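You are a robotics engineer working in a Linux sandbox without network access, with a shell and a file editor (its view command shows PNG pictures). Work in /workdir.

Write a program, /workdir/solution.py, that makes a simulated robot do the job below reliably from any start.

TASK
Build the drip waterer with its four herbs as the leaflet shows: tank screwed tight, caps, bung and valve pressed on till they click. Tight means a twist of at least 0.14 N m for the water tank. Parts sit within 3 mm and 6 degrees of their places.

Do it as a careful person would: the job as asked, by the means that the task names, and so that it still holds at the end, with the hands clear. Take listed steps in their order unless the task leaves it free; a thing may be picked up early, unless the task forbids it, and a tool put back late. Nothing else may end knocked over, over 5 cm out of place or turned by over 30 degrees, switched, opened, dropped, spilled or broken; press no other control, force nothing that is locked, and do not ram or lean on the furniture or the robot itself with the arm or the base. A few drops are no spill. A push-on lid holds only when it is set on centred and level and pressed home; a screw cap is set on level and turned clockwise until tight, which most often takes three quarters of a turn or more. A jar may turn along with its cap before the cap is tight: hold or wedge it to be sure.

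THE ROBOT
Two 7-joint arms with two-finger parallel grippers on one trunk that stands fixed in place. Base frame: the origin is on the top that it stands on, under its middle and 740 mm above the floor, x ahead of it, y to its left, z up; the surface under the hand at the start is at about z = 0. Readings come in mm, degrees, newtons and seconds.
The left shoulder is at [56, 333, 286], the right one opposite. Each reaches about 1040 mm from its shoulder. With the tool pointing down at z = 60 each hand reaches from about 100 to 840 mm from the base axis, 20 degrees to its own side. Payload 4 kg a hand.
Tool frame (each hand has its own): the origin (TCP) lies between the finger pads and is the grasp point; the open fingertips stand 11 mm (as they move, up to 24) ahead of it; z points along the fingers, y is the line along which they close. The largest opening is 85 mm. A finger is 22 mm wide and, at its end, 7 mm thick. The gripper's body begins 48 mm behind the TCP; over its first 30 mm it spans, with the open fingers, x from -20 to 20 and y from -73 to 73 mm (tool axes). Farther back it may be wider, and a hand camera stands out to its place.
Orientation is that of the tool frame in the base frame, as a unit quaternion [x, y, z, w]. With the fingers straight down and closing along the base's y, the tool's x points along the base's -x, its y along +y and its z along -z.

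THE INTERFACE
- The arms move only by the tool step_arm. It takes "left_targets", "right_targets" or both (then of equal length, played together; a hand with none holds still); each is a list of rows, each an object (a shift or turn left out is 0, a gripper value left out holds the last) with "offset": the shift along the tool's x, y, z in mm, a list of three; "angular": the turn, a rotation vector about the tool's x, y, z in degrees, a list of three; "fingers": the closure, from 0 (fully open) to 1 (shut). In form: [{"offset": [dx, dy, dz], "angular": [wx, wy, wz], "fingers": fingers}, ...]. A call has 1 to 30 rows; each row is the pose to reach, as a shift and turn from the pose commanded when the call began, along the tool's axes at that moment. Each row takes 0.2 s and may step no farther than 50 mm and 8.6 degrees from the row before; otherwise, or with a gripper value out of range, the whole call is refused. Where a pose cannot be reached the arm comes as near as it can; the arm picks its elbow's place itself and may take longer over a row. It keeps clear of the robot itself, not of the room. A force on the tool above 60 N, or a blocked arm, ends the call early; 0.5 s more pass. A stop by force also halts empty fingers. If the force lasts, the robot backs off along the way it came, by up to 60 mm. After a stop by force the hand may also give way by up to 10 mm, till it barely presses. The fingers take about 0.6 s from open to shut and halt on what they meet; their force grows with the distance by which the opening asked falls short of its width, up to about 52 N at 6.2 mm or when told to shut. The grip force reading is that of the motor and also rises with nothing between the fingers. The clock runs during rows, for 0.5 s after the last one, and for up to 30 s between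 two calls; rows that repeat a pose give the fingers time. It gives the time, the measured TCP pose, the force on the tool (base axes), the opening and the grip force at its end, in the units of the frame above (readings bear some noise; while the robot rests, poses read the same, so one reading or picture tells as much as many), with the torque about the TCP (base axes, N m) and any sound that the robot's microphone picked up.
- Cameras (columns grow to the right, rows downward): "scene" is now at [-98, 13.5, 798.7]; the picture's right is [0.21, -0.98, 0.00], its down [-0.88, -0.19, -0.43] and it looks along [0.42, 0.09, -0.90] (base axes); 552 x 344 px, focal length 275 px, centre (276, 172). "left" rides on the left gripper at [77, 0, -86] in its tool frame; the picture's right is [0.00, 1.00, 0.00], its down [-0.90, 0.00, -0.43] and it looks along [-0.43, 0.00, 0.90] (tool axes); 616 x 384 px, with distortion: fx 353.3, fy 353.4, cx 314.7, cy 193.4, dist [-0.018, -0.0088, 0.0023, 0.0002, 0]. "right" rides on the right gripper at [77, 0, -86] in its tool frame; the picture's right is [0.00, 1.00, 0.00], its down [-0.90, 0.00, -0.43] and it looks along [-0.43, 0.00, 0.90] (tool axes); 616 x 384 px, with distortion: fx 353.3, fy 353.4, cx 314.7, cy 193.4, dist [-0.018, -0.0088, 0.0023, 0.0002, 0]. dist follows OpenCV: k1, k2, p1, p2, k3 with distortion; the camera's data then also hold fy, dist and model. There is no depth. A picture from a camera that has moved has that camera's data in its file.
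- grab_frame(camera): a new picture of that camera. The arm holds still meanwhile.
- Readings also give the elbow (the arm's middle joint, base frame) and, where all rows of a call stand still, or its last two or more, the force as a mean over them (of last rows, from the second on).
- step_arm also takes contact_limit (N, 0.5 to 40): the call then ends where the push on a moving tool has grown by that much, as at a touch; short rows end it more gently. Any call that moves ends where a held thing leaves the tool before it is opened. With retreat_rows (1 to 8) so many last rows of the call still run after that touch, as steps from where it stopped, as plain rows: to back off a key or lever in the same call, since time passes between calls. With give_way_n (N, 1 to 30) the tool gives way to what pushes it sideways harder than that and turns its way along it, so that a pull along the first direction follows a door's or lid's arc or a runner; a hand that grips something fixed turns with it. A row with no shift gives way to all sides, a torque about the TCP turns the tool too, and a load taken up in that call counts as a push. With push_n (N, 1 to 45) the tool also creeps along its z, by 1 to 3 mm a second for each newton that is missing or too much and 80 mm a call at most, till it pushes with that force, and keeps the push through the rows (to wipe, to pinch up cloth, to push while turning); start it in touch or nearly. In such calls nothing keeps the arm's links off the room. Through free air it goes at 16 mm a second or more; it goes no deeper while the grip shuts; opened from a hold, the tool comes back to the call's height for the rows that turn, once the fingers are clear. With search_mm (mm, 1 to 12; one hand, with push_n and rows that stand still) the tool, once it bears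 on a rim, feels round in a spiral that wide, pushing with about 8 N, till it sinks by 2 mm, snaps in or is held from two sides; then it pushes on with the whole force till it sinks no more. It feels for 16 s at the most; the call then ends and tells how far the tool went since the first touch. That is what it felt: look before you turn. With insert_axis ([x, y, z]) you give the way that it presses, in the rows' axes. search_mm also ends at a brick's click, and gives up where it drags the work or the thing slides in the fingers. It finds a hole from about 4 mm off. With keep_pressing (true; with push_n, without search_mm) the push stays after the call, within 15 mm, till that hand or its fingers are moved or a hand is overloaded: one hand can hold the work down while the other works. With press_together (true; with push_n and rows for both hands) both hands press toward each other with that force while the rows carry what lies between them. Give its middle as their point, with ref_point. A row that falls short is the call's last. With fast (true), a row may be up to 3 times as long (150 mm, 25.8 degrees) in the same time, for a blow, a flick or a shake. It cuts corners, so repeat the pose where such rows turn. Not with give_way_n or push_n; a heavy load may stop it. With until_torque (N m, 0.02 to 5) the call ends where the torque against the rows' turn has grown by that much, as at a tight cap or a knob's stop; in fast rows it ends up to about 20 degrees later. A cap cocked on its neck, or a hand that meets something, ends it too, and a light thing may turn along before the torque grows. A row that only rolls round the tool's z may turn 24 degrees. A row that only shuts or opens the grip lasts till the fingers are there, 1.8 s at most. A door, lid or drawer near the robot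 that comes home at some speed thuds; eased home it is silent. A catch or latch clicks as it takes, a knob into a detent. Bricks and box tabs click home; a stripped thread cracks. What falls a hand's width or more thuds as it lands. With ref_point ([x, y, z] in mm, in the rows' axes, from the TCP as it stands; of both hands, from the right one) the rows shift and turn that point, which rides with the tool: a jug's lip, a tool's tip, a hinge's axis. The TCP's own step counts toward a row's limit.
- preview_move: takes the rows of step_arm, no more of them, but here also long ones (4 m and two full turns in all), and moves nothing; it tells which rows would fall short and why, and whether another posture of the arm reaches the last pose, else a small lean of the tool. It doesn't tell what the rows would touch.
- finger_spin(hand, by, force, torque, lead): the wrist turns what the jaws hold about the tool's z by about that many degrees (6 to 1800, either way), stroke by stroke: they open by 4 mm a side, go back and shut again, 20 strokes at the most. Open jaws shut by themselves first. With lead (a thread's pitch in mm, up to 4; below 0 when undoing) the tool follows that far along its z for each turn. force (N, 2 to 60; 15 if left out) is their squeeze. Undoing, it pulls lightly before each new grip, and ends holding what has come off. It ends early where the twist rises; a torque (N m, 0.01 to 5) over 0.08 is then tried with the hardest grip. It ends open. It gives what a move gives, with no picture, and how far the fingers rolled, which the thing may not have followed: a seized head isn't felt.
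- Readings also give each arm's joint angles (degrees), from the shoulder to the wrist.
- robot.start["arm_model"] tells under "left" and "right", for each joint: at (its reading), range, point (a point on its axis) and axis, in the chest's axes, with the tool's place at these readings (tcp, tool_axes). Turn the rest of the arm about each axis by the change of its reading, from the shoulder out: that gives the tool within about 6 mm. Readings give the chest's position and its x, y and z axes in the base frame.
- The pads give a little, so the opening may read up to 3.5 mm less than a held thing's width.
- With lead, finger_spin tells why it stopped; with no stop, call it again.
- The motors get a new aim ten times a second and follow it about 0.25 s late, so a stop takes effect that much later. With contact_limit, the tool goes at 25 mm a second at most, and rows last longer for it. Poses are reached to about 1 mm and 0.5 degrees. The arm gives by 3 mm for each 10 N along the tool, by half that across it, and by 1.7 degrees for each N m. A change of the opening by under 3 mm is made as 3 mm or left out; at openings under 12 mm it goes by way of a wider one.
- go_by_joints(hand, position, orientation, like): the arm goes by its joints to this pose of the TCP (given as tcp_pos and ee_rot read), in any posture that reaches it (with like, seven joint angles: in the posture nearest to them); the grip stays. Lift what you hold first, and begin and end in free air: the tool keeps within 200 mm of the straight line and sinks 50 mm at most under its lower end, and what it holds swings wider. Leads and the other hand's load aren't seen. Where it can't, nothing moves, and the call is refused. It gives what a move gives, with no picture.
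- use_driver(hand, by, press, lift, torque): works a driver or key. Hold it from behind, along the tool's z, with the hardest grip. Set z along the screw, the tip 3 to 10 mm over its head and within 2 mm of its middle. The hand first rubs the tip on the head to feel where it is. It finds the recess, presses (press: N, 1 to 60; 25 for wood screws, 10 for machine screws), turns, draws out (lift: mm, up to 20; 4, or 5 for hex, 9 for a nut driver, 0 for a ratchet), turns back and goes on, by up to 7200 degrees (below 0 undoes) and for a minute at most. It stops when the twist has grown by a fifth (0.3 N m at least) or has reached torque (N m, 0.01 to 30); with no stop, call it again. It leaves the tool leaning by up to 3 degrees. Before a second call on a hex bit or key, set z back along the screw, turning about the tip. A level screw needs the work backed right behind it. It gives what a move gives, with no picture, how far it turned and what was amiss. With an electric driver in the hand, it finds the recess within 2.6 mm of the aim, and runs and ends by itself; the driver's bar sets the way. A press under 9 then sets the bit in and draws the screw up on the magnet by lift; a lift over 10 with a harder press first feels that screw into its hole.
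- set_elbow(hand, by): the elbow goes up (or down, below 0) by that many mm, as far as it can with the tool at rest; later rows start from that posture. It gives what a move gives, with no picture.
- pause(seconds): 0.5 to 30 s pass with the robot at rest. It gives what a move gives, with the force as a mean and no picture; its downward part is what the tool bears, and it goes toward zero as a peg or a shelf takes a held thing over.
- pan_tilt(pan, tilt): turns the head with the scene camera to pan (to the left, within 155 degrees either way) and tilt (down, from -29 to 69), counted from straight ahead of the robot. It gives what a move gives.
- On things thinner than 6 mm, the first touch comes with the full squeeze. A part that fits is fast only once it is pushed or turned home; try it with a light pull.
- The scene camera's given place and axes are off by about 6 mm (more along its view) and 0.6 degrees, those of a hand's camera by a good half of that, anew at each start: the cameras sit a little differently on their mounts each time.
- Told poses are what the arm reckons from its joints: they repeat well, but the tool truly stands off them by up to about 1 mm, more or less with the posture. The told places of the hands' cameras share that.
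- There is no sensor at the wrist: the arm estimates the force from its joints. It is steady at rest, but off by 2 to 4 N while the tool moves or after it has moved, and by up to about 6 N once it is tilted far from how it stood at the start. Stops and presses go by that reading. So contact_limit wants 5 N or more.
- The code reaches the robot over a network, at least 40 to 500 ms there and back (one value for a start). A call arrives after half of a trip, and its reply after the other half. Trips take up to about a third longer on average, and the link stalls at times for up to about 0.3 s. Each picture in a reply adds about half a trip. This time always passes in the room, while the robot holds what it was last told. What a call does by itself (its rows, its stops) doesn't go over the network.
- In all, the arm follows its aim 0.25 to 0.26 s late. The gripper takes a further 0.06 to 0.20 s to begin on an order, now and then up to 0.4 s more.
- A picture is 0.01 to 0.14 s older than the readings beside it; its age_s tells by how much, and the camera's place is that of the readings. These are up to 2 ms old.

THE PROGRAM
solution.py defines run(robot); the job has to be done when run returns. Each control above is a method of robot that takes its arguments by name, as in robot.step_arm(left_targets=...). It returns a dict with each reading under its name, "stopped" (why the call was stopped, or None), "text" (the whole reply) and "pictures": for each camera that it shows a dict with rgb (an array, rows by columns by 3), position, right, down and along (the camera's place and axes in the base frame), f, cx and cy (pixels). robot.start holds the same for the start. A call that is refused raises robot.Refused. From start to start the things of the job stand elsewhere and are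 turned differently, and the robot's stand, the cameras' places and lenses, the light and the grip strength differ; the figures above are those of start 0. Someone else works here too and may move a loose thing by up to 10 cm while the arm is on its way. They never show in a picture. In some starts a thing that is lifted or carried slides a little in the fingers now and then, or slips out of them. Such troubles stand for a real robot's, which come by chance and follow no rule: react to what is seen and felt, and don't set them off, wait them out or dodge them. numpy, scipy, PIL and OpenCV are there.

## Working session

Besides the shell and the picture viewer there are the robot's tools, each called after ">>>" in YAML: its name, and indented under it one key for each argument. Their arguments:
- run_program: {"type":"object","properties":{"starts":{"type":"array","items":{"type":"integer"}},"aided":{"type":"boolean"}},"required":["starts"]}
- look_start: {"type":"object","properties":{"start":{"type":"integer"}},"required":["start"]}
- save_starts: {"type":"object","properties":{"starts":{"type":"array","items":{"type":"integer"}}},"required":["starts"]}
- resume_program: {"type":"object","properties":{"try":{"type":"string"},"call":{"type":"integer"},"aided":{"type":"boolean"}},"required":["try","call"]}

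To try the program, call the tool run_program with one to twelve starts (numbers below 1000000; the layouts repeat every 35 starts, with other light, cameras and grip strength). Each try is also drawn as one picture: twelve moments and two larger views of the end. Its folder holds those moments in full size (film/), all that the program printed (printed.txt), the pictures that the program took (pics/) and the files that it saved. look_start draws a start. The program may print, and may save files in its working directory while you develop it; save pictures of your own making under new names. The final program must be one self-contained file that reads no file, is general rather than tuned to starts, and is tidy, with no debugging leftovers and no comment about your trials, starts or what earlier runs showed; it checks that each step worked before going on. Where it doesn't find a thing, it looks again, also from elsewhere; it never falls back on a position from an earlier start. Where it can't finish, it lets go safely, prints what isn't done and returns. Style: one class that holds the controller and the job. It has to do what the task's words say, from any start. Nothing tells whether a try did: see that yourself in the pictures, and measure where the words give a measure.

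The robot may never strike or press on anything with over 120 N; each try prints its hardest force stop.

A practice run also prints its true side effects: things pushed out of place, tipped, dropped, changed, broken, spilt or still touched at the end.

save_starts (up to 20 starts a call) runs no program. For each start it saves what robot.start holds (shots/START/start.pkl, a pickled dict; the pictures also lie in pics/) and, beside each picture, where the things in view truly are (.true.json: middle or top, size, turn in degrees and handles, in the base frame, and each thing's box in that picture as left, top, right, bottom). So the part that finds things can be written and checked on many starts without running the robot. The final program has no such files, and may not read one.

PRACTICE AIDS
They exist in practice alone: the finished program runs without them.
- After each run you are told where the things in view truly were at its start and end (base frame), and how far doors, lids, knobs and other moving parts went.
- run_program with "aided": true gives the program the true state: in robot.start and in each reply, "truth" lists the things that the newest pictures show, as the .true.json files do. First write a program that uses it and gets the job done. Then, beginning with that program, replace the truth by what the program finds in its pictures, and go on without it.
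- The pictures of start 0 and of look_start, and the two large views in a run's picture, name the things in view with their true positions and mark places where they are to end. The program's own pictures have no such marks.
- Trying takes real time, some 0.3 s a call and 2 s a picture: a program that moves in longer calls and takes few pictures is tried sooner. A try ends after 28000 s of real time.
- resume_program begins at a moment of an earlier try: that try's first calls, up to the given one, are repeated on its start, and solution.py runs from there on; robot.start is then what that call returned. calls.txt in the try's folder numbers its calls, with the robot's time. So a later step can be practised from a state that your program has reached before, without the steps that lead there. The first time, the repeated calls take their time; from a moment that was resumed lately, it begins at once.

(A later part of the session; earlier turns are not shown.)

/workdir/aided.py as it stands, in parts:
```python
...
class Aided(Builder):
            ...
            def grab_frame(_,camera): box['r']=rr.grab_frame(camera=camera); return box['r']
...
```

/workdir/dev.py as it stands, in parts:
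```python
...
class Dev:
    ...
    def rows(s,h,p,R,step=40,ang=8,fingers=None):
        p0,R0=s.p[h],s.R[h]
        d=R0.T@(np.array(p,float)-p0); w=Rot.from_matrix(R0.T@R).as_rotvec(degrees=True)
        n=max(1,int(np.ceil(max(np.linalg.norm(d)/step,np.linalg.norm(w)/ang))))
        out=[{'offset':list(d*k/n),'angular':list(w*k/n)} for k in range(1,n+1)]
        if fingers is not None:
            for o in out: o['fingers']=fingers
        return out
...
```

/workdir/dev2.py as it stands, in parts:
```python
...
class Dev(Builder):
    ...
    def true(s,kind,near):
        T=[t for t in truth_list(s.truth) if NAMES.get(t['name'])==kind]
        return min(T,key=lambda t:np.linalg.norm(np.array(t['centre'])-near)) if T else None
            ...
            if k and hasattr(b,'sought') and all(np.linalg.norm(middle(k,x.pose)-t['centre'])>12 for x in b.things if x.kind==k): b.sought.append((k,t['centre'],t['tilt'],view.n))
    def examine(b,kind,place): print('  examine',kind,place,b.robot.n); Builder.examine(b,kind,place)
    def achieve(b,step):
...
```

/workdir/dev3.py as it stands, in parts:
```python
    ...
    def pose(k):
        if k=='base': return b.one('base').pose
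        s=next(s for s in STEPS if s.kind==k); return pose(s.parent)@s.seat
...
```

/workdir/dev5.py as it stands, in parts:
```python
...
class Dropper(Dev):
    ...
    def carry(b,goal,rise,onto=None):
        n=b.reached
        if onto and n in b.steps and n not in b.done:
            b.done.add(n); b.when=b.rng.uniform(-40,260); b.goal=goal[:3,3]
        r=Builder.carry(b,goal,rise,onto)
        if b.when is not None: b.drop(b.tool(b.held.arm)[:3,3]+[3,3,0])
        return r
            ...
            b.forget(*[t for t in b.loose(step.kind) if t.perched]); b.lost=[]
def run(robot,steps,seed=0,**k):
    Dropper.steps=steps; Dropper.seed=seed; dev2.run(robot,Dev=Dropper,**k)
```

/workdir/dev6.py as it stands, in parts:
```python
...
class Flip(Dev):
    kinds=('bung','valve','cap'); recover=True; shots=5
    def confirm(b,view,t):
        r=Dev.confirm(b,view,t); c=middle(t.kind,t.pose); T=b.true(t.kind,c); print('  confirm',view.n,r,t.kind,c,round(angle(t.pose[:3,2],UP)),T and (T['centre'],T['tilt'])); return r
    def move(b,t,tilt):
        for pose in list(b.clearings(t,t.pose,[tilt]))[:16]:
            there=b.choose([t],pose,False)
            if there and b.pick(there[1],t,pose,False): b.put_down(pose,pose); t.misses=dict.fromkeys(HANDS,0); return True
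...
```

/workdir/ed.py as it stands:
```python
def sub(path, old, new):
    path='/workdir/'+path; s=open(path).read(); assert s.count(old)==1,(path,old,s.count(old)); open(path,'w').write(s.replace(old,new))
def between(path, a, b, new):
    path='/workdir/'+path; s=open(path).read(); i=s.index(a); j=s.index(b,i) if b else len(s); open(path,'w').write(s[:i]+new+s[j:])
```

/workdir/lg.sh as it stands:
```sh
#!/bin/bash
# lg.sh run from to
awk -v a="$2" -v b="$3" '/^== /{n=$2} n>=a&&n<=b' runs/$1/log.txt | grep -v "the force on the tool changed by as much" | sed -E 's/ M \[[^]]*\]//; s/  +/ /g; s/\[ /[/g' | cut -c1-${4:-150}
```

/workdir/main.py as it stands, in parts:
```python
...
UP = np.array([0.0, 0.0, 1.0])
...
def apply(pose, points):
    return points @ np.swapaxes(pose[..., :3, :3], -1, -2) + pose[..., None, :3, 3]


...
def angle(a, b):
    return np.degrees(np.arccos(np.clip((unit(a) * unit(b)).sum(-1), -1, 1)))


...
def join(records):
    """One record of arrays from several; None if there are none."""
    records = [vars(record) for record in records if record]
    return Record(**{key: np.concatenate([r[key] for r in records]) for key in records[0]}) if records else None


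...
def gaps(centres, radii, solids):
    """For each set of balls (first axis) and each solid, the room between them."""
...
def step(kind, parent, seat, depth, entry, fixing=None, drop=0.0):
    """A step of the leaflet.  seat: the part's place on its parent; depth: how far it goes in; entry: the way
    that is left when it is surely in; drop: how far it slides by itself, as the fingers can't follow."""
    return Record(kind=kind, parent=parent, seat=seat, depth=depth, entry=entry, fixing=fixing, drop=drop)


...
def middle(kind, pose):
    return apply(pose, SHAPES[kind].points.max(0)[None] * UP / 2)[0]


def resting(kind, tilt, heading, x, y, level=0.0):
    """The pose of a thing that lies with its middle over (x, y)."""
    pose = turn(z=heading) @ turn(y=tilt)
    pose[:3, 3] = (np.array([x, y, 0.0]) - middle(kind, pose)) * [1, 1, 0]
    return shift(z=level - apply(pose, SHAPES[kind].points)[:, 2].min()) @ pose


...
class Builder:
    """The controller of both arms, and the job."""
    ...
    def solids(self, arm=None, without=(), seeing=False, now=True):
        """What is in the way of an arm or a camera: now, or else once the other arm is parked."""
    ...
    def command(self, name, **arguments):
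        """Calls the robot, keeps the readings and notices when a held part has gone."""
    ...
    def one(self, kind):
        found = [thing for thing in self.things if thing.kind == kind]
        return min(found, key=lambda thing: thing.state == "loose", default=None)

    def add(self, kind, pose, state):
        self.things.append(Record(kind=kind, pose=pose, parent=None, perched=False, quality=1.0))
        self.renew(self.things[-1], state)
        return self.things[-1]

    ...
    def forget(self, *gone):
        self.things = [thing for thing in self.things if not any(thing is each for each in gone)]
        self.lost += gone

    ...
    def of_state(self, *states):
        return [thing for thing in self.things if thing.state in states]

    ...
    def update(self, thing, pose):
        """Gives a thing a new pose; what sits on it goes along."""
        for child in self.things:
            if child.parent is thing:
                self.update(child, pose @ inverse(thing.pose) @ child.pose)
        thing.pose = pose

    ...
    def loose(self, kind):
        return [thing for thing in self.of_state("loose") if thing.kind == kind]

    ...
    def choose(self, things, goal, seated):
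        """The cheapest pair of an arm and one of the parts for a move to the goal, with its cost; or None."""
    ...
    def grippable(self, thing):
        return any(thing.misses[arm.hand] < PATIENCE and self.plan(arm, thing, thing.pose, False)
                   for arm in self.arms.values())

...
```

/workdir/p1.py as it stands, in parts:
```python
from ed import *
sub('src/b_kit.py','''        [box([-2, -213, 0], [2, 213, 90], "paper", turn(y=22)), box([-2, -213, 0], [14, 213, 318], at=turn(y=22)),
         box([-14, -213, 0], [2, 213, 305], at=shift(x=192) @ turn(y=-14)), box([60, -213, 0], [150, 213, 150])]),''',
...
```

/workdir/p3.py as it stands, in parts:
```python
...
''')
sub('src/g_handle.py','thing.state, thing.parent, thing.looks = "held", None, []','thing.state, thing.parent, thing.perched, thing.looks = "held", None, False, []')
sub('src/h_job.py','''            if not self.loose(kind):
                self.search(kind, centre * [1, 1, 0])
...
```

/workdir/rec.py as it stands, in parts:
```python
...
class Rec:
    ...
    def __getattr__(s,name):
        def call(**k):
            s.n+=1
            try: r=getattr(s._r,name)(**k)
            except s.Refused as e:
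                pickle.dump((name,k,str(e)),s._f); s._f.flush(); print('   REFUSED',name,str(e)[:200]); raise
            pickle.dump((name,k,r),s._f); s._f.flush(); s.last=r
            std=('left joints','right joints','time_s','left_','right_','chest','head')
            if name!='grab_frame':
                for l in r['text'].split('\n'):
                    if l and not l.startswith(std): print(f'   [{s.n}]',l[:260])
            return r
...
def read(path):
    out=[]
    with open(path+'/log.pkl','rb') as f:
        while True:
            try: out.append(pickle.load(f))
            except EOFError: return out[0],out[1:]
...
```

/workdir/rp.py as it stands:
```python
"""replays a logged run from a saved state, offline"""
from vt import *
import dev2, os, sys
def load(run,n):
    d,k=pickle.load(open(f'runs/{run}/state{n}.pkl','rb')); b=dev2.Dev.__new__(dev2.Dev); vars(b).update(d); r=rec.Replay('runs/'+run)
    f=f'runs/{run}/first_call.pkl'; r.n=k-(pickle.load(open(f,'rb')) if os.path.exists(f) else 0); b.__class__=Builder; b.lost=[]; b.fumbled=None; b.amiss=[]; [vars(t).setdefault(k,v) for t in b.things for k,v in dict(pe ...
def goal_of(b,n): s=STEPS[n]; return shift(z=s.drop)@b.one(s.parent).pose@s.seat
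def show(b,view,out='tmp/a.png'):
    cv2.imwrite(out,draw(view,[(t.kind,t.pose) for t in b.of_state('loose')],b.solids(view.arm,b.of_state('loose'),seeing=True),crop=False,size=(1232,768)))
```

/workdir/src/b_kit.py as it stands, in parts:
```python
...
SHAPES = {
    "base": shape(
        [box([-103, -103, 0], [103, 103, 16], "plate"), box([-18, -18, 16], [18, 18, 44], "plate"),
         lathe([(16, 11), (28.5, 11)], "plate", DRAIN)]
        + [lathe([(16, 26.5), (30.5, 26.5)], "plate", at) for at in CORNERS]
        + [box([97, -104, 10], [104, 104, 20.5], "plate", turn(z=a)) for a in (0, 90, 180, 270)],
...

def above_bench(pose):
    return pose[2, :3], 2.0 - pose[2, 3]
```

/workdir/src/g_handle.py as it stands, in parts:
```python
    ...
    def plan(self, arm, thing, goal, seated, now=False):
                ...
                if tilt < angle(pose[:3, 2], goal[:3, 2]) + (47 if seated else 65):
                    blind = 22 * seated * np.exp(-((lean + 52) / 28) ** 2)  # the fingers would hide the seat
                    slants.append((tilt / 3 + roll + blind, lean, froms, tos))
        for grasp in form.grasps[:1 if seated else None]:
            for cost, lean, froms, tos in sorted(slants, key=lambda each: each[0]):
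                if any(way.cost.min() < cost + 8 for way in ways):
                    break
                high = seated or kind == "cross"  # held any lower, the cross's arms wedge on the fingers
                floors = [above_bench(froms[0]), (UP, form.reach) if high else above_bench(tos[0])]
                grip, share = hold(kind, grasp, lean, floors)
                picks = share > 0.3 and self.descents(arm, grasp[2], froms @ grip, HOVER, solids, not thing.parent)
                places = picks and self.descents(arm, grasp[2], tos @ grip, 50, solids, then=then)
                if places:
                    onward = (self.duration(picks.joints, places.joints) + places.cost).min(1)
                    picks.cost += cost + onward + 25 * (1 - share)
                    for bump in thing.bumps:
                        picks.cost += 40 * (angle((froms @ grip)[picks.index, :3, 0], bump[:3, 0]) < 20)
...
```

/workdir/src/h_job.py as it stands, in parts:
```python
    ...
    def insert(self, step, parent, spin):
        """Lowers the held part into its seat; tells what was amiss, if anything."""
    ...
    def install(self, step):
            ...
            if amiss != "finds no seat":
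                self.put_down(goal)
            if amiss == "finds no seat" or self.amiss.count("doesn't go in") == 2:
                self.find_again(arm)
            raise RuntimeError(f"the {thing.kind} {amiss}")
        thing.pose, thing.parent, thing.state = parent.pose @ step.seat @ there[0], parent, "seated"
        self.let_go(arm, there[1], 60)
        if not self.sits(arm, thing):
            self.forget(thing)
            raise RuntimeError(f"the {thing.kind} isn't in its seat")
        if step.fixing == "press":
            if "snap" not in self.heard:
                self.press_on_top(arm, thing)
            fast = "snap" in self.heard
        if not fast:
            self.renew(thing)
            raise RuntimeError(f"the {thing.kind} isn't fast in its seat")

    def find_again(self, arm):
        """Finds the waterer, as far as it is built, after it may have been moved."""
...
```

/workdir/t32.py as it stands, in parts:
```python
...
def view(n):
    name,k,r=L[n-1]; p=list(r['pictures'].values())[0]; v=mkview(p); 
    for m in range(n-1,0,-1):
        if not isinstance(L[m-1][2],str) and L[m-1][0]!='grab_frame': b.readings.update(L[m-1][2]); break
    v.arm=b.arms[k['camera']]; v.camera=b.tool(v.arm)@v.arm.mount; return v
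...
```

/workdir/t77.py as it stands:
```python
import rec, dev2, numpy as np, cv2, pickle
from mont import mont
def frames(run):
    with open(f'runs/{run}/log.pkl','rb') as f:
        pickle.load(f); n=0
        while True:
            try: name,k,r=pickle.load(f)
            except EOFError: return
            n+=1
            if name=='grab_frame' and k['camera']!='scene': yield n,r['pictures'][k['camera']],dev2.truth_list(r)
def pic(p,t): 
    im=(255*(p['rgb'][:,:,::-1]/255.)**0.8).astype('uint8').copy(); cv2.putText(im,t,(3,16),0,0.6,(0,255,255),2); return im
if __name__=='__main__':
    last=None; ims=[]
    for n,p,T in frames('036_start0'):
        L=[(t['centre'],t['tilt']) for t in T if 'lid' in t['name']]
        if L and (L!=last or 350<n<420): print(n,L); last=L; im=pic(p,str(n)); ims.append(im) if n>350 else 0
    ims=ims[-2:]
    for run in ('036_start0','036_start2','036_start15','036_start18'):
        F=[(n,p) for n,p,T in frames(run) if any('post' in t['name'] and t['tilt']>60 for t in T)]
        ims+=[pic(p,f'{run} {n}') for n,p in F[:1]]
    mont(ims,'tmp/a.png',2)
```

```bash
cd /workdir && export OMP_NUM_THREADS=1 && python3 - <<'E'
from ed import *
sub('src/h_job.py','''            self.forget(thing)
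            raise RuntimeError(f"the {thing.kind} isn't in its seat")''','''            self.forget(thing)
            if step.fixing:
                self.find_again(arm)
            raise RuntimeError(f"the {thing.kind} isn't in its seat")''')
sub('rec.py',"std=('left joints',","std=('stops so far','left joints',")
sub('dev2.py',"    def examine(b,","""    def confirm(b,view,t):
        r=Builder.confirm(b,view,t); c=middle(t.kind,t.pose); T=b.true(t.kind,c); print('  confirm',view.n,r,t.kind,c,round(angle(t.pose[:3,2],UP)),t.pose[:2,2],T and (T['centre'],T['tilt'])); return r
    def examine(b,""")
between('dev6.py','    def confirm(','    def move(','')
E
python3 build.py; cat > solution.py <<'E'
import sys; sys.path.insert(0,'/workdir')
import dev2
from dev2 import *
class D(Dev):
    def work(b,steps):
        b.readings.update(b.robot.start); b.arms['right'].parked=False; b.arms['left'].parked=True; b.lasthand='right'
        b.command('pan_tilt',pan=0,tilt=-29); b.robot.grab_frame(camera='scene')
        b.forget(b.one('bung')); return Dev.work(b,steps)
    def verdict(b): return Dev.verdict(b)[:10]
def run(robot): dev2.run(robot,last=1,resume=('041_start102',0),Dev=D)
E
```

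```text
(no output)
```

>>> resume_program:
  try: "040_start102"
  call: 61
  aided: true

```text
start 102: the program ran to its end; ended at 338 s after 102 calls; force stops 0; side effects: none; picture: runs/046_start102/film.png
truly, at the start (base frame, mm): waterer base middle [203.0, 76.0, 22.0], turned 85.0 degrees; square post middle [462.0, -205.0, 79.0], turned -90.0 degrees; pipe cross middle [319.0, 277.0, 21.0], turned 2.0 degrees; potted herb middle [382.0, 76.0, 42.0], turned -27.0 degrees; dripper middle [345.0, -338.0, 6.0], turned -137.0 degrees; potted herb middle [45.0, -177.0, 42.0], turned -97.0 degrees; dripper middle [219.0, -99.0, 6.0], turned -94.0 degrees; potted herb middle [295.0, -102.0, 42.0], turned 5.0 degrees; dripper middle [460.0, 27.0, 6.0], turned -142.0 degrees; potted herb middle [249.0, -228.0, 42.0], turned 91.0 degrees; dripper middle [463.0, -36.0, 6.0], turned 90.0 degrees; tank strainer middle [453.0, 262.0, 16.0], turned -78.0 degrees; tank lid middle [388.0, 456.0, 15.0], turned -37.0 degrees; dripper cap middle [125.0, -255.0, 10.0], turned 62.0 degrees; dripper cap middle [305.0, -242.0, 10.0], turned -91.0 degrees; dripper cap middle [366.0, -241.0, 10.0], turned -88.0 degrees
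truly, at the end (base frame, mm): 
ok 0 16 worst 5 [('bung', (13.0, 180), '')]
```

```bash
cd /workdir && ./lg.sh 046_start102 0 0 170 | grep -v "fit_held"
```

```text
== 0 bung call 47 t 112.5 cpu 0
 search bung [548.4 -242. 0. ] call 47
 FOUND bung [355.2 -48.2 12.5] 0 true ([356.0, -44.0, 13.0], 180) 63
 pick right bung [355.2 -48.2 12.5] seated
 confirm 68 True bung [356. -43.8 12.5] 180 [0. 0.] ([356.0, -44.0, 13.0], 180)
 picked False o 85.0 tilt 0
 confirm 70 True bung [356.9 -43.5 12.5] 180 [0. 0.] ([356.0, -44.0, 13.0], 180)
 pick right bung [356.9 -43.5 12.5] ('to', array([440. , 352.5, 11.7]), array([1., 0., 0.]))
 confirm 80 True bung [355.8 -44.9 12.5] 180 [0. 0.] ([356.0, -44.0, 13.0], 180)
 picked True o 23.6 tilt 45
 [91] held bung slide [2.2 -0. 0.7 0. -0. 0. ] err [0.5 -0.3 1.1] 91
 pick left bung [452.5 352.5 11.7] seated
 [113] <genexpr> strainer sup 0.99 n 183 ch [-1. 2.2 0. 0. 0. -0.6] at [454.1 261.8 15.5] err [1.1 -0.2 -0.5] (-78.0, 0)
 confirm 113 True bung [452.4 353.5 11.7] 90 [1. 0.] ([452.0, 354.0, 12.0], 90)
 picked True o 23.6 tilt 15
 [122] held bung slide [0.9 -0.1 0.4 -0. 0.2 -0. ] err None None
 [122] locate base sup 0.89 n 449 ch [-1.2 1.2 0.4 0. 0. 0. ] at [202.6 76.3 22.4] err [-0.4 0.3 0.4] (85.0, 0)
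 left 7.5 | t 304.1 left [287.5, 88.9, 54.1] F [0.8, 1.3, 3.4] o 23.6
 pushed, left 7.1 | t 306.1 left [287.5, 88.9, 53.6] F [0.1, 2.4, 11.1] o 23.6
 pressed 20 | t 309.9 left [287.5, 89.0, 51.6] F [0.5, 5.9, 19.6] o 23.6
 pressed 27 | t 311.9 left [287.4, 89.0, 47.7] F [-0.4, 5.7, 23.6] o 23.6
 [129] heard: snap
 pressed 34 | t 313.9 left [287.5, 88.8, 45.4] F [-2.4, 7.3, 33.7] o 23.6
 eased | t 315.8 left [287.3, 88.5, 45.8] F [-1.6, 1.0, 7.1] o 23.6
 [133] sits bung sup 0.95 n 80 ch [0.3 1.3 1.8 -2.2 1.3 0. ] at [280.6 71.3 32.8] err None None
```

```bash
cd /workdir && python3 - <<'E'
from ed import *
sub('dev5.py',"b.when=b.rng.uniform(-40,260); b.goal=goal[:3,3]","b.goal=goal[:3,3]; b.when=b.rng.uniform(-40,260) if b.late else 40+b.rng.uniform(-0.1,1)*np.linalg.norm((b.goal-b.held.thing.pose[:3,3])[:2])\n            if b.rng.random()>b.chance: b.when=None")
sub('dev5.py',"def run(robot,steps,seed=0,**k):\n    ","def run(robot,steps,seed=0,late=False,chance=1,**k):\n    Dropper.late=late; Dropper.chance=chance; ")
E
printf "import sys; sys.path.insert(0,'/workdir')\nimport dev5\ndef run(robot): dev5.run(robot,range(19),chance=0.4)\n" > solution.py
```

```text
(no output)
```

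>>> run_program:
  starts: [0,1,2,3,4,5]
  aided: true

```text
start 0: the program ran to its end; ended at 2299 s after 1167 calls; force stops 0; side effects: none; picture: runs/047_start0/film.png
truly, at the start (base frame, mm): waterer base middle [243.0, 163.0, 22.0], turned -98.0 degrees; square post middle [462.0, -155.0, 79.0], turned -90.0 degrees; pipe cross middle [167.0, 487.0, 21.0], turned 109.0 degrees; potted herb middle [117.0, -36.0, 42.0], turned -41.0 degrees; dripper middle [312.0, -156.0, 6.0], turned 143.0 degrees; potted herb middle [65.0, -156.0, 42.0], turned -113.0 degrees; dripper middle [468.0, -231.0, 6.0], turned 121.0 degrees; potted herb middle [324.0, -9.0, 42.0], turned -53.0 degrees; dripper middle [219.0, -79.0, 6.0], turned 105.0 degrees; potted herb middle [353.0, -325.0, 42.0], turned -171.0 degrees; dripper middle [262.0, -277.0, 6.0], turned -58.0 degrees; tank strainer middle [533.0, 544.0, 16.0], turned 127.0 degrees; tank lid middle [574.0, 410.0, 15.0], turned 69.0 degrees; dripper cap middle [217.0, -212.0, 10.0], turned -57.0 degrees; dripper cap middle [442.0, 28.0, 10.0], turned 162.0 degrees; dripper cap middle [414.0, 219.0, 10.0], turned -141.0 degrees
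truly, at the end (base frame, mm): 
ok 18 16 worst 314.5 [('turn', 0), ('cap', [257.5, -40.7, -176.0], 90), ('cap', [-47.6, -10.1, -163.0], 180)] [('bung', (13.0, 180), ''), ('herb', (25.0, 81), ''), ('valve', 'unfound', [('valve', [247.0, 19.0, 9.0], 90, 426)]), ('post', (10.0, 90), ''), ('cross', (21.0, 0), ''), ('cap', (26.0, 180), 'P'), ('gave up', 12), ('cap', (26.0, 180), 'P'), ('gave up', 13), ('tank', (29.0, 90), '')]

start 1: the program ran to its end; ended at 3598 s after 1391 calls; force stops 0; side effects: none; picture: runs/047_start1/film.png
truly, at the start (base frame, mm): waterer base middle [347.0, 73.0, 22.0], turned -80.0 degrees; square post middle [462.0, -205.0, 79.0], turned -90.0 degrees; pipe cross middle [254.0, 324.0, 21.0], turned -30.0 degrees; potted herb middle [158.0, -99.0, 42.0], turned 147.0 degrees; dripper middle [245.0, -336.0, 6.0], turned 115.0 degrees; potted herb middle [30.0, -231.0, 42.0], turned -59.0 degrees; dripper middle [96.0, 130.0, 6.0], turned 121.0 degrees; potted herb middle [286.0, -123.0, 42.0], turned 123.0 degrees; dripper middle [515.0, -143.0, 6.0], turned -149.0 degrees; potted herb middle [429.0, -328.0, 42.0], turned 174.0 degrees; dripper middle [344.0, -150.0, 6.0], turned 16.0 degrees; tank strainer middle [429.0, 313.0, 16.0], turned -12.0 degrees; tank lid middle [269.0, 492.0, 15.0], turned 75.0 degrees; dripper cap middle [266.0, -213.0, 10.0], turned 80.0 degrees; dripper cap middle [288.0, -263.0, 10.0], turned 103.0 degrees; dripper cap middle [337.0, -307.0, 10.0], turned -162.0 degrees
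truly, at the end (base frame, mm): 
ok 18 16 worst 497.8 [('turn', 0), ('herb', [394.4, 302.0, -33.0], 81), ('bung', [6.5, 0.0, -3.0], 90)] [('bung', None, 'P'), ('gave up', 0), ('herb', (25.0, 81), ''), ('herb', (25.0, 81), ''), ('herb', (25.0, 81), ''), ('gave up', 4), ('dripper', (6.0, 86), ''), ('dripper', (6.0, 86), ''), ('dripper', (6.0, 86), ''), ('dripper', (6.0, 86), ''), ('dripper', (6.0, 86), ''), ('dripper', (6.0, 86), ''), ('dripper', (6.0, 86), ''), ('gave up', 10), ('cap', (13.0, 90), ''), ('cap', (10.0, 180), ''), ('cap', (13.0, 90), ''), ('strainer', (16.0, 0), '')]

start 2: the program ran to its end; ended at 2663 s after 1145 calls; force stops 0; side effects: drip plant0 on the floor; picture: runs/047_start2/film.png
truly, at the start (base frame, mm): waterer base middle [309.0, 50.0, 22.0], turned -90.0 degrees; square post middle [462.0, -255.0, 79.0], turned -90.0 degrees; pipe cross middle [317.0, 294.0, 21.0], turned -1.0 degrees; potted herb middle [52.0, -116.0, 42.0], turned -7.0 degrees; dripper middle [446.0, 100.0, 6.0], turned 139.0 degrees; potted herb middle [104.0, 59.0, 42.0], turned -163.0 degrees; dripper middle [240.0, -286.0, 6.0], turned 160.0 degrees; potted herb middle [298.0, -108.0, 42.0], turned -82.0 degrees; dripper middle [342.0, -200.0, 6.0], turned -171.0 degrees; potted herb middle [222.0, -205.0, 42.0], turned -166.0 degrees; dripper middle [508.0, -273.0, 6.0], turned 59.0 degrees; tank strainer middle [517.0, 329.0, 16.0], turned 4.0 degrees; tank lid middle [450.0, 203.0, 15.0], turned -87.0 degrees; dripper cap middle [323.0, -349.0, 10.0], turned 6.0 degrees; dripper cap middle [158.0, -239.0, 10.0], turned -15.0 degrees; dripper cap middle [292.0, -196.0, 10.0], turned 108.0 degrees
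truly, at the end (base frame, mm): 
ok 18 15 worst 203.0 [('post', [0.0, 0.0, 0.0], 180), ('turn', -1), ('bung', [202.9, 0.0, 7.0], 90)] [('bung', (38.0, 90), 'P'), ('dripper', (6.0, 85), ''), ('gave up', 0), ('herb', (25.0, 81), ''), ('herb', (25.0, 81), ''), ('herb', 'unfound', [('herb', [-719.0, -481.0, -698.0], 0, 645)]), ('gave up', 4), ('post', (10.0, 90), ''), ('dripper', (6.0, 85), '')]

start 3: the program ran to its end; ended at 3741 s after 1935 calls; force stops 0; side effects: none; picture: runs/047_start3/film.png
truly, at the start (base frame, mm): waterer base middle [298.0, -338.0, 22.0], turned -89.0 degrees; square post middle [462.0, -655.0, 79.0], turned -90.0 degrees; pipe cross middle [91.0, -164.0, 21.0], turned 5.0 degrees; potted herb middle [54.0, -670.0, 42.0], turned -80.0 degrees; dripper middle [597.0, -579.0, 6.0], turned 13.0 degrees; potted herb middle [259.0, -664.0, 42.0], turned -23.0 degrees; dripper middle [448.0, -368.0, 6.0], turned -32.0 degrees; potted herb middle [257.0, -500.0, 42.0], turned -66.0 degrees; dripper middle [446.0, -263.0, 6.0], turned -156.0 degrees; potted herb middle [291.0, -793.0, 42.0], turned -131.0 degrees; dripper middle [203.0, -781.0, 6.0], turned -122.0 degrees; tank strainer middle [482.0, -41.0, 16.0], turned 123.0 degrees; tank lid middle [377.0, -106.0, 15.0], turned -77.0 degrees; dripper cap middle [441.0, -754.0, 10.0], turned -98.0 degrees; dripper cap middle [85.0, -579.0, 10.0], turned 59.0 degrees; dripper cap middle [305.0, -583.0, 10.0], turned 138.0 degrees
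truly, at the end (base frame, mm): dripper middle [240.0, -281.0, 168.0], turned -42.0 degrees; dripper middle [123.0, -306.0, 6.0], turned 157.0 degrees; tank strainer middle [299.0, -337.0, 276.0], turned -86.0 degrees
FAILED 17  [('valve', (9.0, 90), ''), ('cross', (25.0, 10), 'P'), ('dripper', (6.0, 85), ''), ('dripper', (6.0, 86), ''), ('dripper', (32.0, 85), 'P'), ('gave up', 9), ('dripper', (32.0, 85), 'P'), ('gave up', 10), ('cap', 'unfound', [('cap', [414.0, -937.0, 10.0], 89, 658)]), ('gave up', 11), ('cap', 'unfound', [('cap', [414.0, -937.0, 10.0], 89, 1152)]), ('cap', 'unfound', [('cap', [414.0, -937.0, 10.0], 89, 1511)]), ('gave up', 14), ('strainer', (16.0, 180), ''), ('lid', 'unfound', [('cap', [414.0, -937.0, 10.0], 89, 1927)]), ('gave up', 17)]

start 4: the program ran to its end; ended at 1906 s after 832 calls; force stops 0; side effects: none; picture: runs/047_start4/film.png
truly, at the start (base frame, mm): waterer base middle [309.0, -350.0, 22.0], turned -90.0 degrees; square post middle [462.0, -655.0, 79.0], turned -90.0 degrees; pipe cross middle [260.0, -149.0, 21.0], turned -92.0 degrees; dripper middle [199.0, -635.0, 6.0], turned -24.0 degrees; potted herb middle [87.0, -527.0, 42.0], turned -161.0 degrees; dripper middle [317.0, -729.0, 6.0], turned -148.0 degrees; potted herb middle [67.0, -672.0, 42.0], turned -135.0 degrees; dripper middle [427.0, -482.0, 6.0], turned -72.0 degrees; potted herb middle [310.0, -602.0, 42.0], turned 74.0 degrees; dripper middle [361.0, -764.0, 6.0], turned 9.0 degrees; tank strainer middle [391.0, -95.0, 16.0], turned -170.0 degrees; tank lid middle [225.0, -7.0, 15.0], turned -25.0 degrees; dripper cap middle [216.0, -739.0, 10.0], turned -44.0 degrees; dripper cap middle [239.0, -810.0, 10.0],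 turned -102.0 degrees; dripper cap middle [532.0, -648.0, 10.0], turned -119.0 degrees; dripper cap middle [221.0, -570.0, 10.0], turned -4.0 degrees
truly, at the end (base frame, mm): 
ok 18 14 worst 2.8 [('turn', -1)] [('herb', (42.0, 0), ''), ('dripper', (6.0, 85), ''), ('herb', (58.0, 0), 'P'), ('cross', (25.0, 9), ''), ('dripper', (6.0, 85), ''), ('dripper', (6.0, 85), ''), ('dripper', (6.0, 86), ''), ('cap', (10.0, 0), ''), ('lid', (15.0, 0), ''), ('valve', (13.0, 180), '')]

start 5: the program ran to its end; ended at 2697 s after 1069 calls; force stops 0; side effects: none; picture: runs/047_start5/film.png
truly, at the start (base frame, mm): waterer base middle [309.0, -150.0, 22.0], turned -90.0 degrees; square post middle [462.0, -455.0, 79.0], turned -90.0 degrees; pipe cross middle [256.0, 59.0, 21.0], turned -87.0 degrees; potted herb middle [87.0, -171.0, 42.0], turned 117.0 degrees; dripper middle [219.0, -302.0, 6.0], turned 162.0 degrees; potted herb middle [250.0, -408.0, 42.0], turned -4.0 degrees; dripper middle [497.0, -527.0, 6.0], turned 129.0 degrees; potted herb middle [322.0, -310.0, 42.0], turned 118.0 degrees; dripper middle [223.0, -569.0, 6.0], turned 9.0 degrees; potted herb middle [331.0, -464.0, 42.0], turned -76.0 degrees; dripper middle [331.0, -553.0, 6.0], turned 5.0 degrees; tank strainer middle [391.0, 57.0, 16.0], turned -51.0 degrees; tank lid middle [333.0, 218.0, 15.0], turned 81.0 degrees; dripper cap middle [384.0, -553.0, 10.0], turned 1.0 degrees; dripper cap middle [459.0, -220.0, 10.0], turned 60.0 degrees; dripper cap middle [589.0, -394.0, 10.0], turned -65.0 degrees
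truly, at the end (base frame, mm): 
ok 18 16 worst 380.7 [('turn', 0), ('dripper', [319.0, 130.0, -162.0], 86), ('dripper', [-3.0, 99.0, -162.0], 85)] [('bung', (13.0, 180), ''), ('herb', (25.0, 81), ''), ('herb', (25.0, 81), ''), ('cross', (25.0, 8), ''), ('dripper', (22.0, 85), 'P'), ('gave up', 7), ('dripper', (22.0, 85), 'P'), ('gave up', 8), ('dripper', (22.0, 85), 'P'), ('gave up', 9), ('cap', (13.0, 90), ''), ('cap', (10.0, 0), '')]
```

```bash
cd /workdir; f(){ ./lg.sh $1 $2 $2 130 | grep -v "fit_held\|genexpr\|^== \|locate\|sits" | uniq -c | sed -E 's/^ +1 //' | head -$3; echo ----; }; f 047_start0 12 14; f 047_start1 0 14; f 047_start2 0 30; f 047_start3 9 12; f 047_start5 7 12
```

```text
 pick left cap [416.3 218.1 10. ] seated
 confirm 778 True cap [413.3 218.8 10. ] 0 [0. 0.] ([414.0, 219.0, 10.0], 0)
 picked True o 24.8 tilt 15
 [785] heard: thud
Trying again, as the cap slipped out of the fingers.
 DROP cap tool [188.1 230.3 240.5] call 786 dt 8.1 base [242.5 161.9]
 search cap [190.6 226.1 0. ] call 788
 examine cap [287.1 141.7 26. ] 791
 perched [290.7 145.3 25.3] 5 support 0.88 | t 1492.7 left [272.3, 250.5, 194.1] F [-2.4, -1.1, -2.1] o 85.3
 FOUND cap [290.7 145.3 25.3] 5 perched true ([289.0, 146.0, 26.0], 180) 798
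 [802] confirm cap sup 0.83 n 90 ch [-0.8 -0.1 1.1 -0. 0. -0. ] at [289. 145.8 26.2] err [0. -0.2 0.2] (142.0, 180)
 confirm 802 True cap [289.8 145.9 25.1] 174 [0.1 0.1] ([289.0, 146.0, 26.0], 180)
Trying again, as the cap is out of reach.
 [804] confirm cap sup 1.00 n 91 ch [-0. -0. 1.2 -0.1 0.1 -0. ] at [289. 145.8 32.2] err [0. -0.2 6.2] (142.0, 180)
----
 [22] find_rack rack sup 0.94 n 31 ch [0.1 -0.1 0. 0. 0. -0.2] at [435.2 -154.9 13.5] err None None
 [29] measure_base base sup 0.99 n 667 ch [2.6 2. 0. 0. 0. -2.3] at [346.7 73.5 22. ] err [-0.3 0.5 0. ] (-80.0, 0)
things [] 23 bench [275. -275.1]
 pick right bung [509.6 -213.1 10.7] seated
 confirm 55 True bung [511.7 -209.8 12.5] 0 [0. 0.] ([512.0, -210.0, 13.0], 0)
 picked False o 85.0 tilt 26
 pick right bung [511.7 -209.8 12.5] seated
 confirm 58 True bung [511.9 -209.3 12.5] 0 [0. 0.] ([512.0, -210.0, 13.0], 0)
 picked True o 23.6 tilt 15
 [67] heard: thud
Trying again, as the bung slipped out of the fingers.
 DROP bung tool [271.8 58.1 137.3] call 68 dt 13.2 base [346.7 73.5]
 search bung [273. 59.7 0. ] call 70
 examine bung [338.2 -22. 28.5] 74
----
 [21] find_rack rack sup 0.94 n 32 ch [-0.6 0.4 0. 0. 0. 0.4] at [436.7 -202.5 13.5] err None None
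 [28] measure_base base sup 1.00 n 653 ch [0.2 -7.6 0. 0. 0. 0.1] at [309.4 52.5 22. ] err [0.4 2.5 0. ] (-90.0, 0)
things [('dripper', 0.58)] 23 bench [268.4 -287.4]
 pick right bung [440.4 -334.7 10.7] seated
 confirm 140 True bung [447.7 -331.9 12.5] 0 [0. 0.] ([448.0, -333.0, 13.0], 0)
 picked False o 85.0 tilt 30
 pick right bung [447.7 -331.9 12.5] seated
 confirm 142 True bung [447.1 -332.7 12.5] 0 [0. 0.] ([448.0, -333.0, 13.0], 0)
 picked True o 24.0 tilt 0
 [150] heard: thud
Trying again, as the bung slipped out of the fingers.
 DROP bung tool [420.9 -134.2 183.6] call 151 dt 11.4 base [309.4 52.5]
 search bung [420.5 -137.6 0. ] call 153
 examine bung [432. -195.7 28.5] 156
 perched [430.6 -202.9 39.5] 89 support 0.85 | t 312.8 right [337.2, -123.3, 189.4] F [-1.9, -0.7, -1.0] o 84.8
 FOUND bung [430.6 -202.9 39.5] 89 perched true ([431.0, -203.0, 38.0], 90) 161
 [163] confirm bung sup 1.00 n 43 ch [-0.4 -0.3 -0.3 0.4 0.1 -0. ] at [429.8 -203.6 38.2] err [-1.2 -0.6 0.2] (174.0, 90)
 confirm 163 True bung [430.3 -203.2 38.6] 91 [-0.1 -1. ] ([431.0, -203.0, 38.0], 90)
 pick right dripper [344.5 -201.9 6.2] ('to', array([501.6, -392.5, 4.3]), array([1. , 0. , 0.1]))
 confirm 165 True dripper [341.5 -201.2 6.2] 86 [-0.1 1. ] ([342.0, -200.0, 6.0], 86)
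 picked True o 14.4 tilt 4
 [176] held dripper slide [-0.6 -0.2 0.1 0. 0.2 -0.3] err [-0.6 -0.2 -0.4] 86
 pick right dripper [508.4 -273.3 6.2] ('to', array([576.6, -317.5, 4.3]), array([1. , 0. , 0.1]))
 confirm 184 True dripper [509.2 -274.5 6.2] 86 [0.9 -0.5] ([508.0, -273.0, 6.0], 86)
 picked True o 14.7 tilt 15
 [189] stopped (right hand): the held thing left the tool; the commanded pose is now the measured one
Trying again, as the dripper slipped out of the fingers.
 DROP dripper tool [613.4 -317.9 92.4] call 189 dt 4.8 base [309.4 52.5]
 search dripper [564. -312.7 0. ] call 191
 FOUND dripper [606.5 -316.5 6.2] 86 true ([604.0, -314.0, 6.0], 85) 194
----
 pick right dripper [595.2 -578.9 6.2] seated
 confirm 339 True dripper [596.2 -578.6 6.2] 86 [0.2 -1. ] ([597.0, -579.0, 6.0], 86)
 picked True o 14.3 tilt 11
 [349] heard: thud
Trying again, as the dripper slipped out of the fingers.
 DROP dripper tool [459.6 -433.3 266. ] call 350 dt 15.0 base [297.8 -337.8]
 search dripper [459.4 -430.6 0. ] call 352
 examine dripper [353.9 -446.9 22.2] 356
 examine dripper [460.4 -568. 22.2] 368
 perched [454.6 -566.9 33.7] 85 support 0.94 | t 718.3 right [428.4, -489.8, 204.2] F [-0.8, 1.5, -0.1] o 84.8
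 FOUND dripper [454.6 -566.9 33.7] 85 perched true ([455.0, -567.0, 32.0], 85) 372
 [374] confirm dripper sup 1.00 n 47 ch [-0.2 -0.5 -0.1 -0.1 0.1 -0.1] at [454.2 -567.9 33.4] err [-0.8 -0.9 1.4] (-46.0, 85)
----
 pick right dripper [329.9 -553.7 6.2] seated
 confirm 397 True dripper [330.6 -552.6 6.2] 86 [0.1 -1. ] ([331.0, -553.0, 6.0], 86)
 picked True o 14.5 tilt 4
 [405] heard: thud
Trying again, as the dripper slipped out of the fingers.
 DROP dripper tool [280.3 -241.3 226.1] call 406 dt 13.7 base [309.6 -148.8]
 search dripper [321.7 -215.6 0. ] call 408
 examine dripper [285.3 -210.1 22.2] 411
 perched [285. -207.9 17.7] 96 support 0.80 | t 985.2 right [316.7, -289.1, 204.0] F [-0.5, 0.4, -1.5] o 84.8
 FOUND dripper [285. -207.9 17.7] 96 perched true ([285.0, -208.0, 22.0], 85) 418
 [420] confirm dripper sup 0.98 n 48 ch [-0. -0.1 0.1 0.2 -0. 0. ] at [285.1 -207.6 20.8] err [0.1 0.4 -1.2] (-5.0, 85)
 confirm 420 True dripper [285.2 -207.5 20.7] 86 [-0.1 -1. ] ([285.0, -208.0, 22.0], 85)
----
```

```bash
cd /workdir && export OMP_NUM_THREADS=1 && python3 - <<'E'
from ed import *
between('src/b_kit.py','def above_bench(',None,'''def above_ground(kind, pose):
    """The floor, for hold, on which a part at this pose rests."""
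    return pose[2, :3], max(apply(pose, SHAPES[kind].points)[:, 2].min(), 0) + 2.0 - pose[2, 3]
''')
sub('src/g_handle.py','floors = [above_bench(froms[0]), (UP, form.reach) if high else above_bench(tos[0])]','floors = [above_ground(kind, froms[0]), (UP, form.reach) if high else above_ground(kind, tos[0])]')
E
python3 build.py; cat > t93.py <<'E'
"""how many resting places on the plate / rack allow a grasp"""
from rp import *
import time
rng=np.random.default_rng(1); rows=[]
cases=[(0,'bung',(90,180,0)),(8,'dripper',(86,)),(12,'cap',(90,180,0)),(18,'valve',(90,180))]
for n,kind,tilts in cases:
    if len(sys.argv)>1 and kind not in sys.argv[1:]: continue
    res=[]; t0=time.time()
    for run in ('038_start93','038_start68','038_start81'):
        b=load(run,n); base=b.one('base'); goal=goal_of(b,n); old=b.loose(kind)[0]; b.forget(old); S=b.solids(now=False); k=0
        for a in b.arms.values(): a.parked=True
        while k<8:
            xy=rng.uniform(-95,95,2); tilt=tilts[0] if rng.random()<0.6 else rng.choice(tilts); pose=base.pose@resting(kind,tilt,rng.uniform(0,360),*xy,16.6)
            if gaps(apply(pose,SHAPES[kind].points)[None],np.zeros(len(SHAPES[kind].points)),S).min()<=0: continue
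            k+=1; t=b.add(kind,pose,'loose'); t.perched=True
            r='D' if b.choose([t],goal,True) else 'g' if b.grippable(t) else '-'; b.forget(t); res.append(r)
            if r=='-': rows.append((run,n,kind,pose)); print('   ',run[-2:],kind,np.sort(np.abs(xy)).round(),tilt)
    print(kind,''.join(res),'%.0fs'%(time.time()-t0))
pickle.dump(rows,open('tmp/ungrip.pkl','wb'))
E
(python3 t93.py bung dripper > tmp/o1.txt &  python3 t93.py cap valve > tmp/o2.txt; wait); cat tmp/o1.txt tmp/o2.txt
```

```text
    93 bung [15. 45.] 90
    68 bung [24. 37.] 90
    68 bung [23. 81.] 90
bung ggggDDg-gg-DgDg-gDDgggDD 33s
    93 dripper [ 3. 37.] 86
    93 dripper [23. 24.] 86
    93 dripper [27. 85.] 86
    93 dripper [ 6. 60.] 86
    93 dripper [11. 34.] 86
    93 dripper [ 6. 65.] 86
    93 dripper [11. 41.] 86
    68 dripper [12. 56.] 86
    68 dripper [ 5. 71.] 86
    68 dripper [16. 35.] 86
    68 dripper [ 3. 71.] 86
    68 dripper [ 1. 56.] 86
    68 dripper [ 3. 43.] 86
    68 dripper [ 1. 61.] 86
    81 dripper [15. 24.] 86
    81 dripper [20. 27.] 86
    81 dripper [13. 42.] 86
    81 dripper [32. 34.] 86
    81 dripper [ 7. 36.] 86
    81 dripper [10. 74.] 86
    81 dripper [19. 57.] 86
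    81 dripper [29. 37.] 86
dripper ---D-----D-------------- 85s
    93 cap [ 2. 86.] 90
    93 cap [15. 36.] 90
    93 cap [18. 56.] 90
    93 cap [ 3. 42.] 180
    93 cap [ 8. 43.] 90
    93 cap [18. 46.] 180
    93 cap [15. 45.] 90
    68 cap [18. 79.] 180
    68 cap [24. 37.] 90
    68 cap [20. 84.] 90
    68 cap [ 6. 52.] 180
    68 cap [13. 33.] 90
    68 cap [23. 81.] 90
    68 cap [ 6. 78.] 90
    81 cap [19. 47.] 180
    81 cap [15. 43.] 180
    81 cap [ 1. 49.] 90
    81 cap [ 8. 54.] 0
    81 cap [ 3. 37.] 90
    81 cap [18. 38.] 90
    81 cap [11. 41.] 90
cap -----g---D-------------D 41s
    93 valve [20. 42.] 90
    93 valve [15. 45.] 90
    93 valve [25. 33.] 90
    93 valve [ 7. 74.] 90
    93 valve [16. 35.] 90
    93 valve [14. 42.] 90
    93 valve [12. 70.] 90
    93 valve [22. 50.] 90
    68 valve [ 5. 68.] 90
    68 valve [21. 41.] 90
    68 valve [ 1. 54.] 90
    68 valve [10. 44.] 90
    68 valve [13. 69.] 90
    68 valve [ 7. 70.] 180
    68 valve [21. 40.] 180
    81 valve [10. 74.] 90
    81 valve [18. 68.] 180
    81 valve [20. 89.] 90
    81 valve [33. 83.] 180
    81 valve [ 1. 74.] 90
    81 valve [ 2. 43.] 180
valve ------------g----D-D---- 59s
```

```bash
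cd /workdir && f(){ ./lg.sh $1 $2 $2 125 | grep -v "fit_held\|genexpr\|^== \|locate\|sits\|picked True" | uniq -c | sed -E 's/^ +1 //' | sed -n "$3p"; echo ----; }; f 047_start1 4 1,16; f 047_start1 10 1,60 | grep -v "^ confirm\|heard"; f 047_start3 17 1,9
```

```text
 nudge herb left [165. -459.] by [-59. -8.] tool [-0.4 -0.4 -0.8]
 confirm 256 True herb [101. -447.2 25.2] 81 [-0.4 -0.9] ([100.0, -447.0, 25.0], 81)
 nudge herb left [101. -447.] by [-48. -37.] tool [-0.4 -0.4 -0.8]
      8 Trying again, as the herb is out of reach.
 GAVE UP the herb couldn't be fitted
----
 nudge dripper right [114. -381.] by [37. 48.] tool [-0.8 0. -0.6]
 nudge dripper right [113. -381.] by [37. 48.] tool [-0.8 0. -0.6]
 search dripper [161. -324. 0.] call 471
 FOUND dripper [113.7 -380.9 6.2] 86 true ([113.0, -381.0, 6.0], 86) 474
 nudge dripper right [113. -382.] by [37. 48.] tool [-0.8 0. -0.6]
 nudge dripper right [113. -382.] by [37. 48.] tool [-0.8 0. -0.6]
 nudge dripper right [113. -381.] by [37. 48.] tool [-0.8 0. -0.6]
 nudge dripper right [113. -381.] by [37. 48.] tool [-0.8 0. -0.6]
Trying again, as no dripper could be picked up.
 nudge dripper right [115. -382.] by [23. 55.] tool [-0.8 0. -0.6]
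 nudge dripper right [113. -381.] by [37. 48.] tool [-0.8 0. -0.6]
 nudge dripper right [113. -381.] by [37. 48.] tool [-0.8 0. -0.6]
 nudge dripper right [113. -381.] by [37. 48.] tool [-0.8 0. -0.6]
 nudge dripper right [114. -381.] by [37. 48.] tool [-0.8 0. -0.6]
 nudge dripper right [113. -381.] by [37. 48.] tool [-0.8 0. -0.6]
Trying again, as no dripper could be picked up.
 nudge dripper right [114. -383.] by [37. 48.] tool [-0.8 0. -0.6]
 nudge dripper right [113. -381.] by [37. 48.] tool [-0.8 0. -0.6]
 search dripper [161.1 -324.4 0. ] call 595
 FOUND dripper [113.8 -381.4 6.2] 86 true ([113.0, -381.0, 6.0], 86) 598
 nudge dripper right [113. -382.] by [37. 48.] tool [-0.8 0. -0.6]
 nudge dripper right [113. -381.] by [37. 48.] tool [-0.8 0. -0.6]
 search dripper [160.4 -323.8 0. ] call 619
 FOUND dripper [114.2 -381.5 6.2] 86 true ([113.0, -381.0, 6.0], 86) 622
 nudge dripper right [113. -382.] by [37. 48.] tool [-0.8 0. -0.6]
 nudge dripper right [113. -381.] by [37. 48.] tool [-0.8 0. -0.6]
----
 pick right lid [376.3 -105.7 15. ] seated
 confirm 1632 True lid [376.2 -106.6 15. ] 0 [0. 0.] ([377.0, -106.0, 15.0], 0)
Trying again, as the lid slipped out of the fingers.
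 DROP lid tool [301. -334.1 355.5] call 1642 dt 11.8 base [297.8 -338.3]
 search lid [300.8 -333.9 0. ] call 1644
 NOT FOUND lid 1927 seen [('cap', [414.0, -937.0, 10.0], 89, 1927)]
Traceback (most recent call last):
 File "/workdir/main.py", line 1855, in install
 self.fetch(step.kind, goal)
----
```

```bash
cd /workdir && export OMP_NUM_THREADS=1 && ./lg.sh 047_start1 1 4 125 | grep "DROP\|FOUND\|nudge" ; ./lg.sh 047_start1 7 10 125 | grep "DROP\|FOUND" | head -8; cat t83.py; python3 - <<'E'
from rp import *
b=load('047_start1',10); print('bench',b.one('bench').pose[:2,3],[(a.hand,a.shoulder) for a in b.arms.values()]); print([(t.kind,middle(t.kind,t.pose).round(),t.pose[:2,2]) for t in b.of_state('loose') if t.pose[1,3]<-250])
E
```

```text
 DROP herb tool [323.5 -22.4 147.1] call 102 dt 6.0 base [346.7 73.5]
 FOUND cap [170. -216.3 10. ] 0 true ([225.0, -212.0, 25.0], 81) 107
 FOUND herb [224.3 -211.8 25.2] 81 true ([225.0, -212.0, 25.0], 81) 132
 DROP herb tool [454.2 -55.8 167.6] call 147 dt 14.1 base [346.4 73.3]
 FOUND dripper [290.7 -200.7 6.2] 86 true ([225.0, -212.0, 25.0], 81) 153
 nudge herb right [174. -435.] by [23. -55.] tool [-0.6 0. -0.8]
 nudge herb left [165. -459.] by [-59. -8.] tool [-0.4 -0.4 -0.8]
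 nudge herb left [101. -447.] by [-48. -37.] tool [-0.4 -0.4 -0.8]
 FOUND dripper [113.7 -380.9 6.2] 86 true ([113.0, -381.0, 6.0], 86) 474
 FOUND dripper [113.8 -381.4 6.2] 86 true ([113.0, -381.0, 6.0], 86) 598
 FOUND dripper [114.2 -381.5 6.2] 86 true ([113.0, -381.0, 6.0], 86) 622
 FOUND dripper [114.2 -379.5 6.2] 86 true ([113.0, -381.0, 6.0], 86) 756
 FOUND dripper [116. -379.4 6.2] 86 true ([113.0, -381.0, 6.0], 86) 780
 FOUND dripper [114.7 -380.7 6.2] 86 true ([113.0, -381.0, 6.0], 86) 834
 FOUND dripper [115.8 -381. 6.2] 86 true ([113.0, -381.0, 6.0], 86) 958
from t77 import *
import sys
run=sys.argv[1]; lo,hi=int(sys.argv[2]),int(sys.argv[3]); name=sys.argv[4]; ims=[]
for n,p,T in frames(run):
    if lo<=n<=hi:
        print(n,[(list(map(int,t['centre'])),t['tilt']) for t in T if name in t['name']]); ims.append(cv2.resize(pic(p,str(n)),(462,288)))
mont(ims[:12],'tmp/a.png',3)
bench [ 735. -480.] [('right', array([  60. , -330. ,  285.7])), ('left', array([ 60. , 330. , 285.7]))]
[('cap', array([ 337., -307.,   10.]), array([0., 0.])), ('herb', array([  72., -436.,   25.]), array([-0.5, -0.8])), ('cap', array([ 193., -323.,   10.]), array([0., 0.])), ('dripper', array([ 114., -381.,    6.]), array([-0.7, -0.7]))]
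```

```bash
cd /workdir && export OMP_NUM_THREADS=1 && python3 - <<'E'
from rp import *
st,L=rec.read('runs/047_start1'); import re
lines=open('runs/047_start1/log.txt').read().split('\n')
i=[k for k,l in enumerate(lines) if 'nudge dripper' in l][0]; print('\n'.join(l[:220] for l in lines[i-1:i+8]))
k=0
for j in range(435,470):
    name,a,r=L[j]
    if name=='step_arm' and k<6: k+=1; print(j+1,name,a.get('contact_limit'),r['right_tcp_pos'],r['right_wrist_force'],r['right_moment'],(r['stopped'] or '')[:60])
E
python3 t83.py 047_start1 440 476 dripper | head -3
```

```text
  confirm 365 True dripper [ 294.1 -201.7    6.2] 86 [-1.   0.3] ([294.0, -202.0, 6.0], 85)
  nudge dripper right [ 113. -381.] by [37. 48.] tool [-0.8  0.  -0.6]
  [389] <genexpr> dripper sup 0.02 n 44 ch [-0.9 -1.1  0.   0.   0.  -0.1] at [ 141.5 -343.8    6.2] err [28.5 37.2  0.2] (-49.0, 86)
  confirm 389 False dripper [ 142.4 -342.7    6.2] 86 [-0.7 -0.7] ([113.0, -381.0, 6.0], 86)
  confirm 391 True dripper [ 113.7 -380.7    6.2] 86 [-0.7 -0.7] ([113.0, -381.0, 6.0], 86)
  pick left dripper [ 294.1 -201.7    6.2] ('to', array([ 232.5, -158.4,    4.3]), array([0. , 1. , 0.1]))
  confirm 408 True dripper [ 294.1 -201.5    6.2] 86 [-1.   0.3] ([294.0, -202.0, 6.0], 85)
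   picked True o 10.0 tilt 4
  [414] fit_held dripper sup 1.00 n 77 ch [-0.7 -0.1 -0.1  0.   0.1 -0.3] at [ 232.3 -132.5   56.4] err [-0.7 -0.5 -0.6] (0.0, 85)
437 step_arm None [440.3, -328.5, 922.1] [0.2, 2.4, -0.2] [-0.07, -0.03, -0.43] 
438 step_arm 6 [440.3, -328.5, 922.1] [0.1, 2.5, -0.4] [-0.08, -0.06, -0.46] 
439 step_arm None [440.3, -328.5, 922.1] [0.1, 2.4, -0.2] [-0.05, -0.04, -0.43] 
440 step_arm None [440.3, -328.5, 922.1] [0.2, 2.5, -0.2] [-0.09, -0.01, -0.43] 
448 step_arm None [439.3, -328.6, 922.8] [0.9, 2.8, -0.2] [-0.16, -0.04, -0.58] 
456 step_arm None [145.1, -394.1, 46.0] [-1.9, 0.9, 0.3] [-0.31, 0.08, 0.36] 
441 [([113, -381, 6], 86), ([301, 5, 168], 0), ([279, 119, 168], 0), ([393, 141, 168], 0), ([193, -324, 10], 0), ([171, -217, 10], 0)]
461 [([113, -381, 6], 86), ([301, 5, 168], 0), ([279, 119, 168], 0), ([393, 141, 168], 0), ([280, -222, 10], 0), ([193, -324, 10], 0), ([337, -307, 10], 0), ([171, -217, 10], 0)]
463 [([113, -381, 6], 86), ([301, 5, 168], 0), ([279, 119, 168], 0), ([393, 141, 168], 0), ([171, -217, 10], 0)]
```

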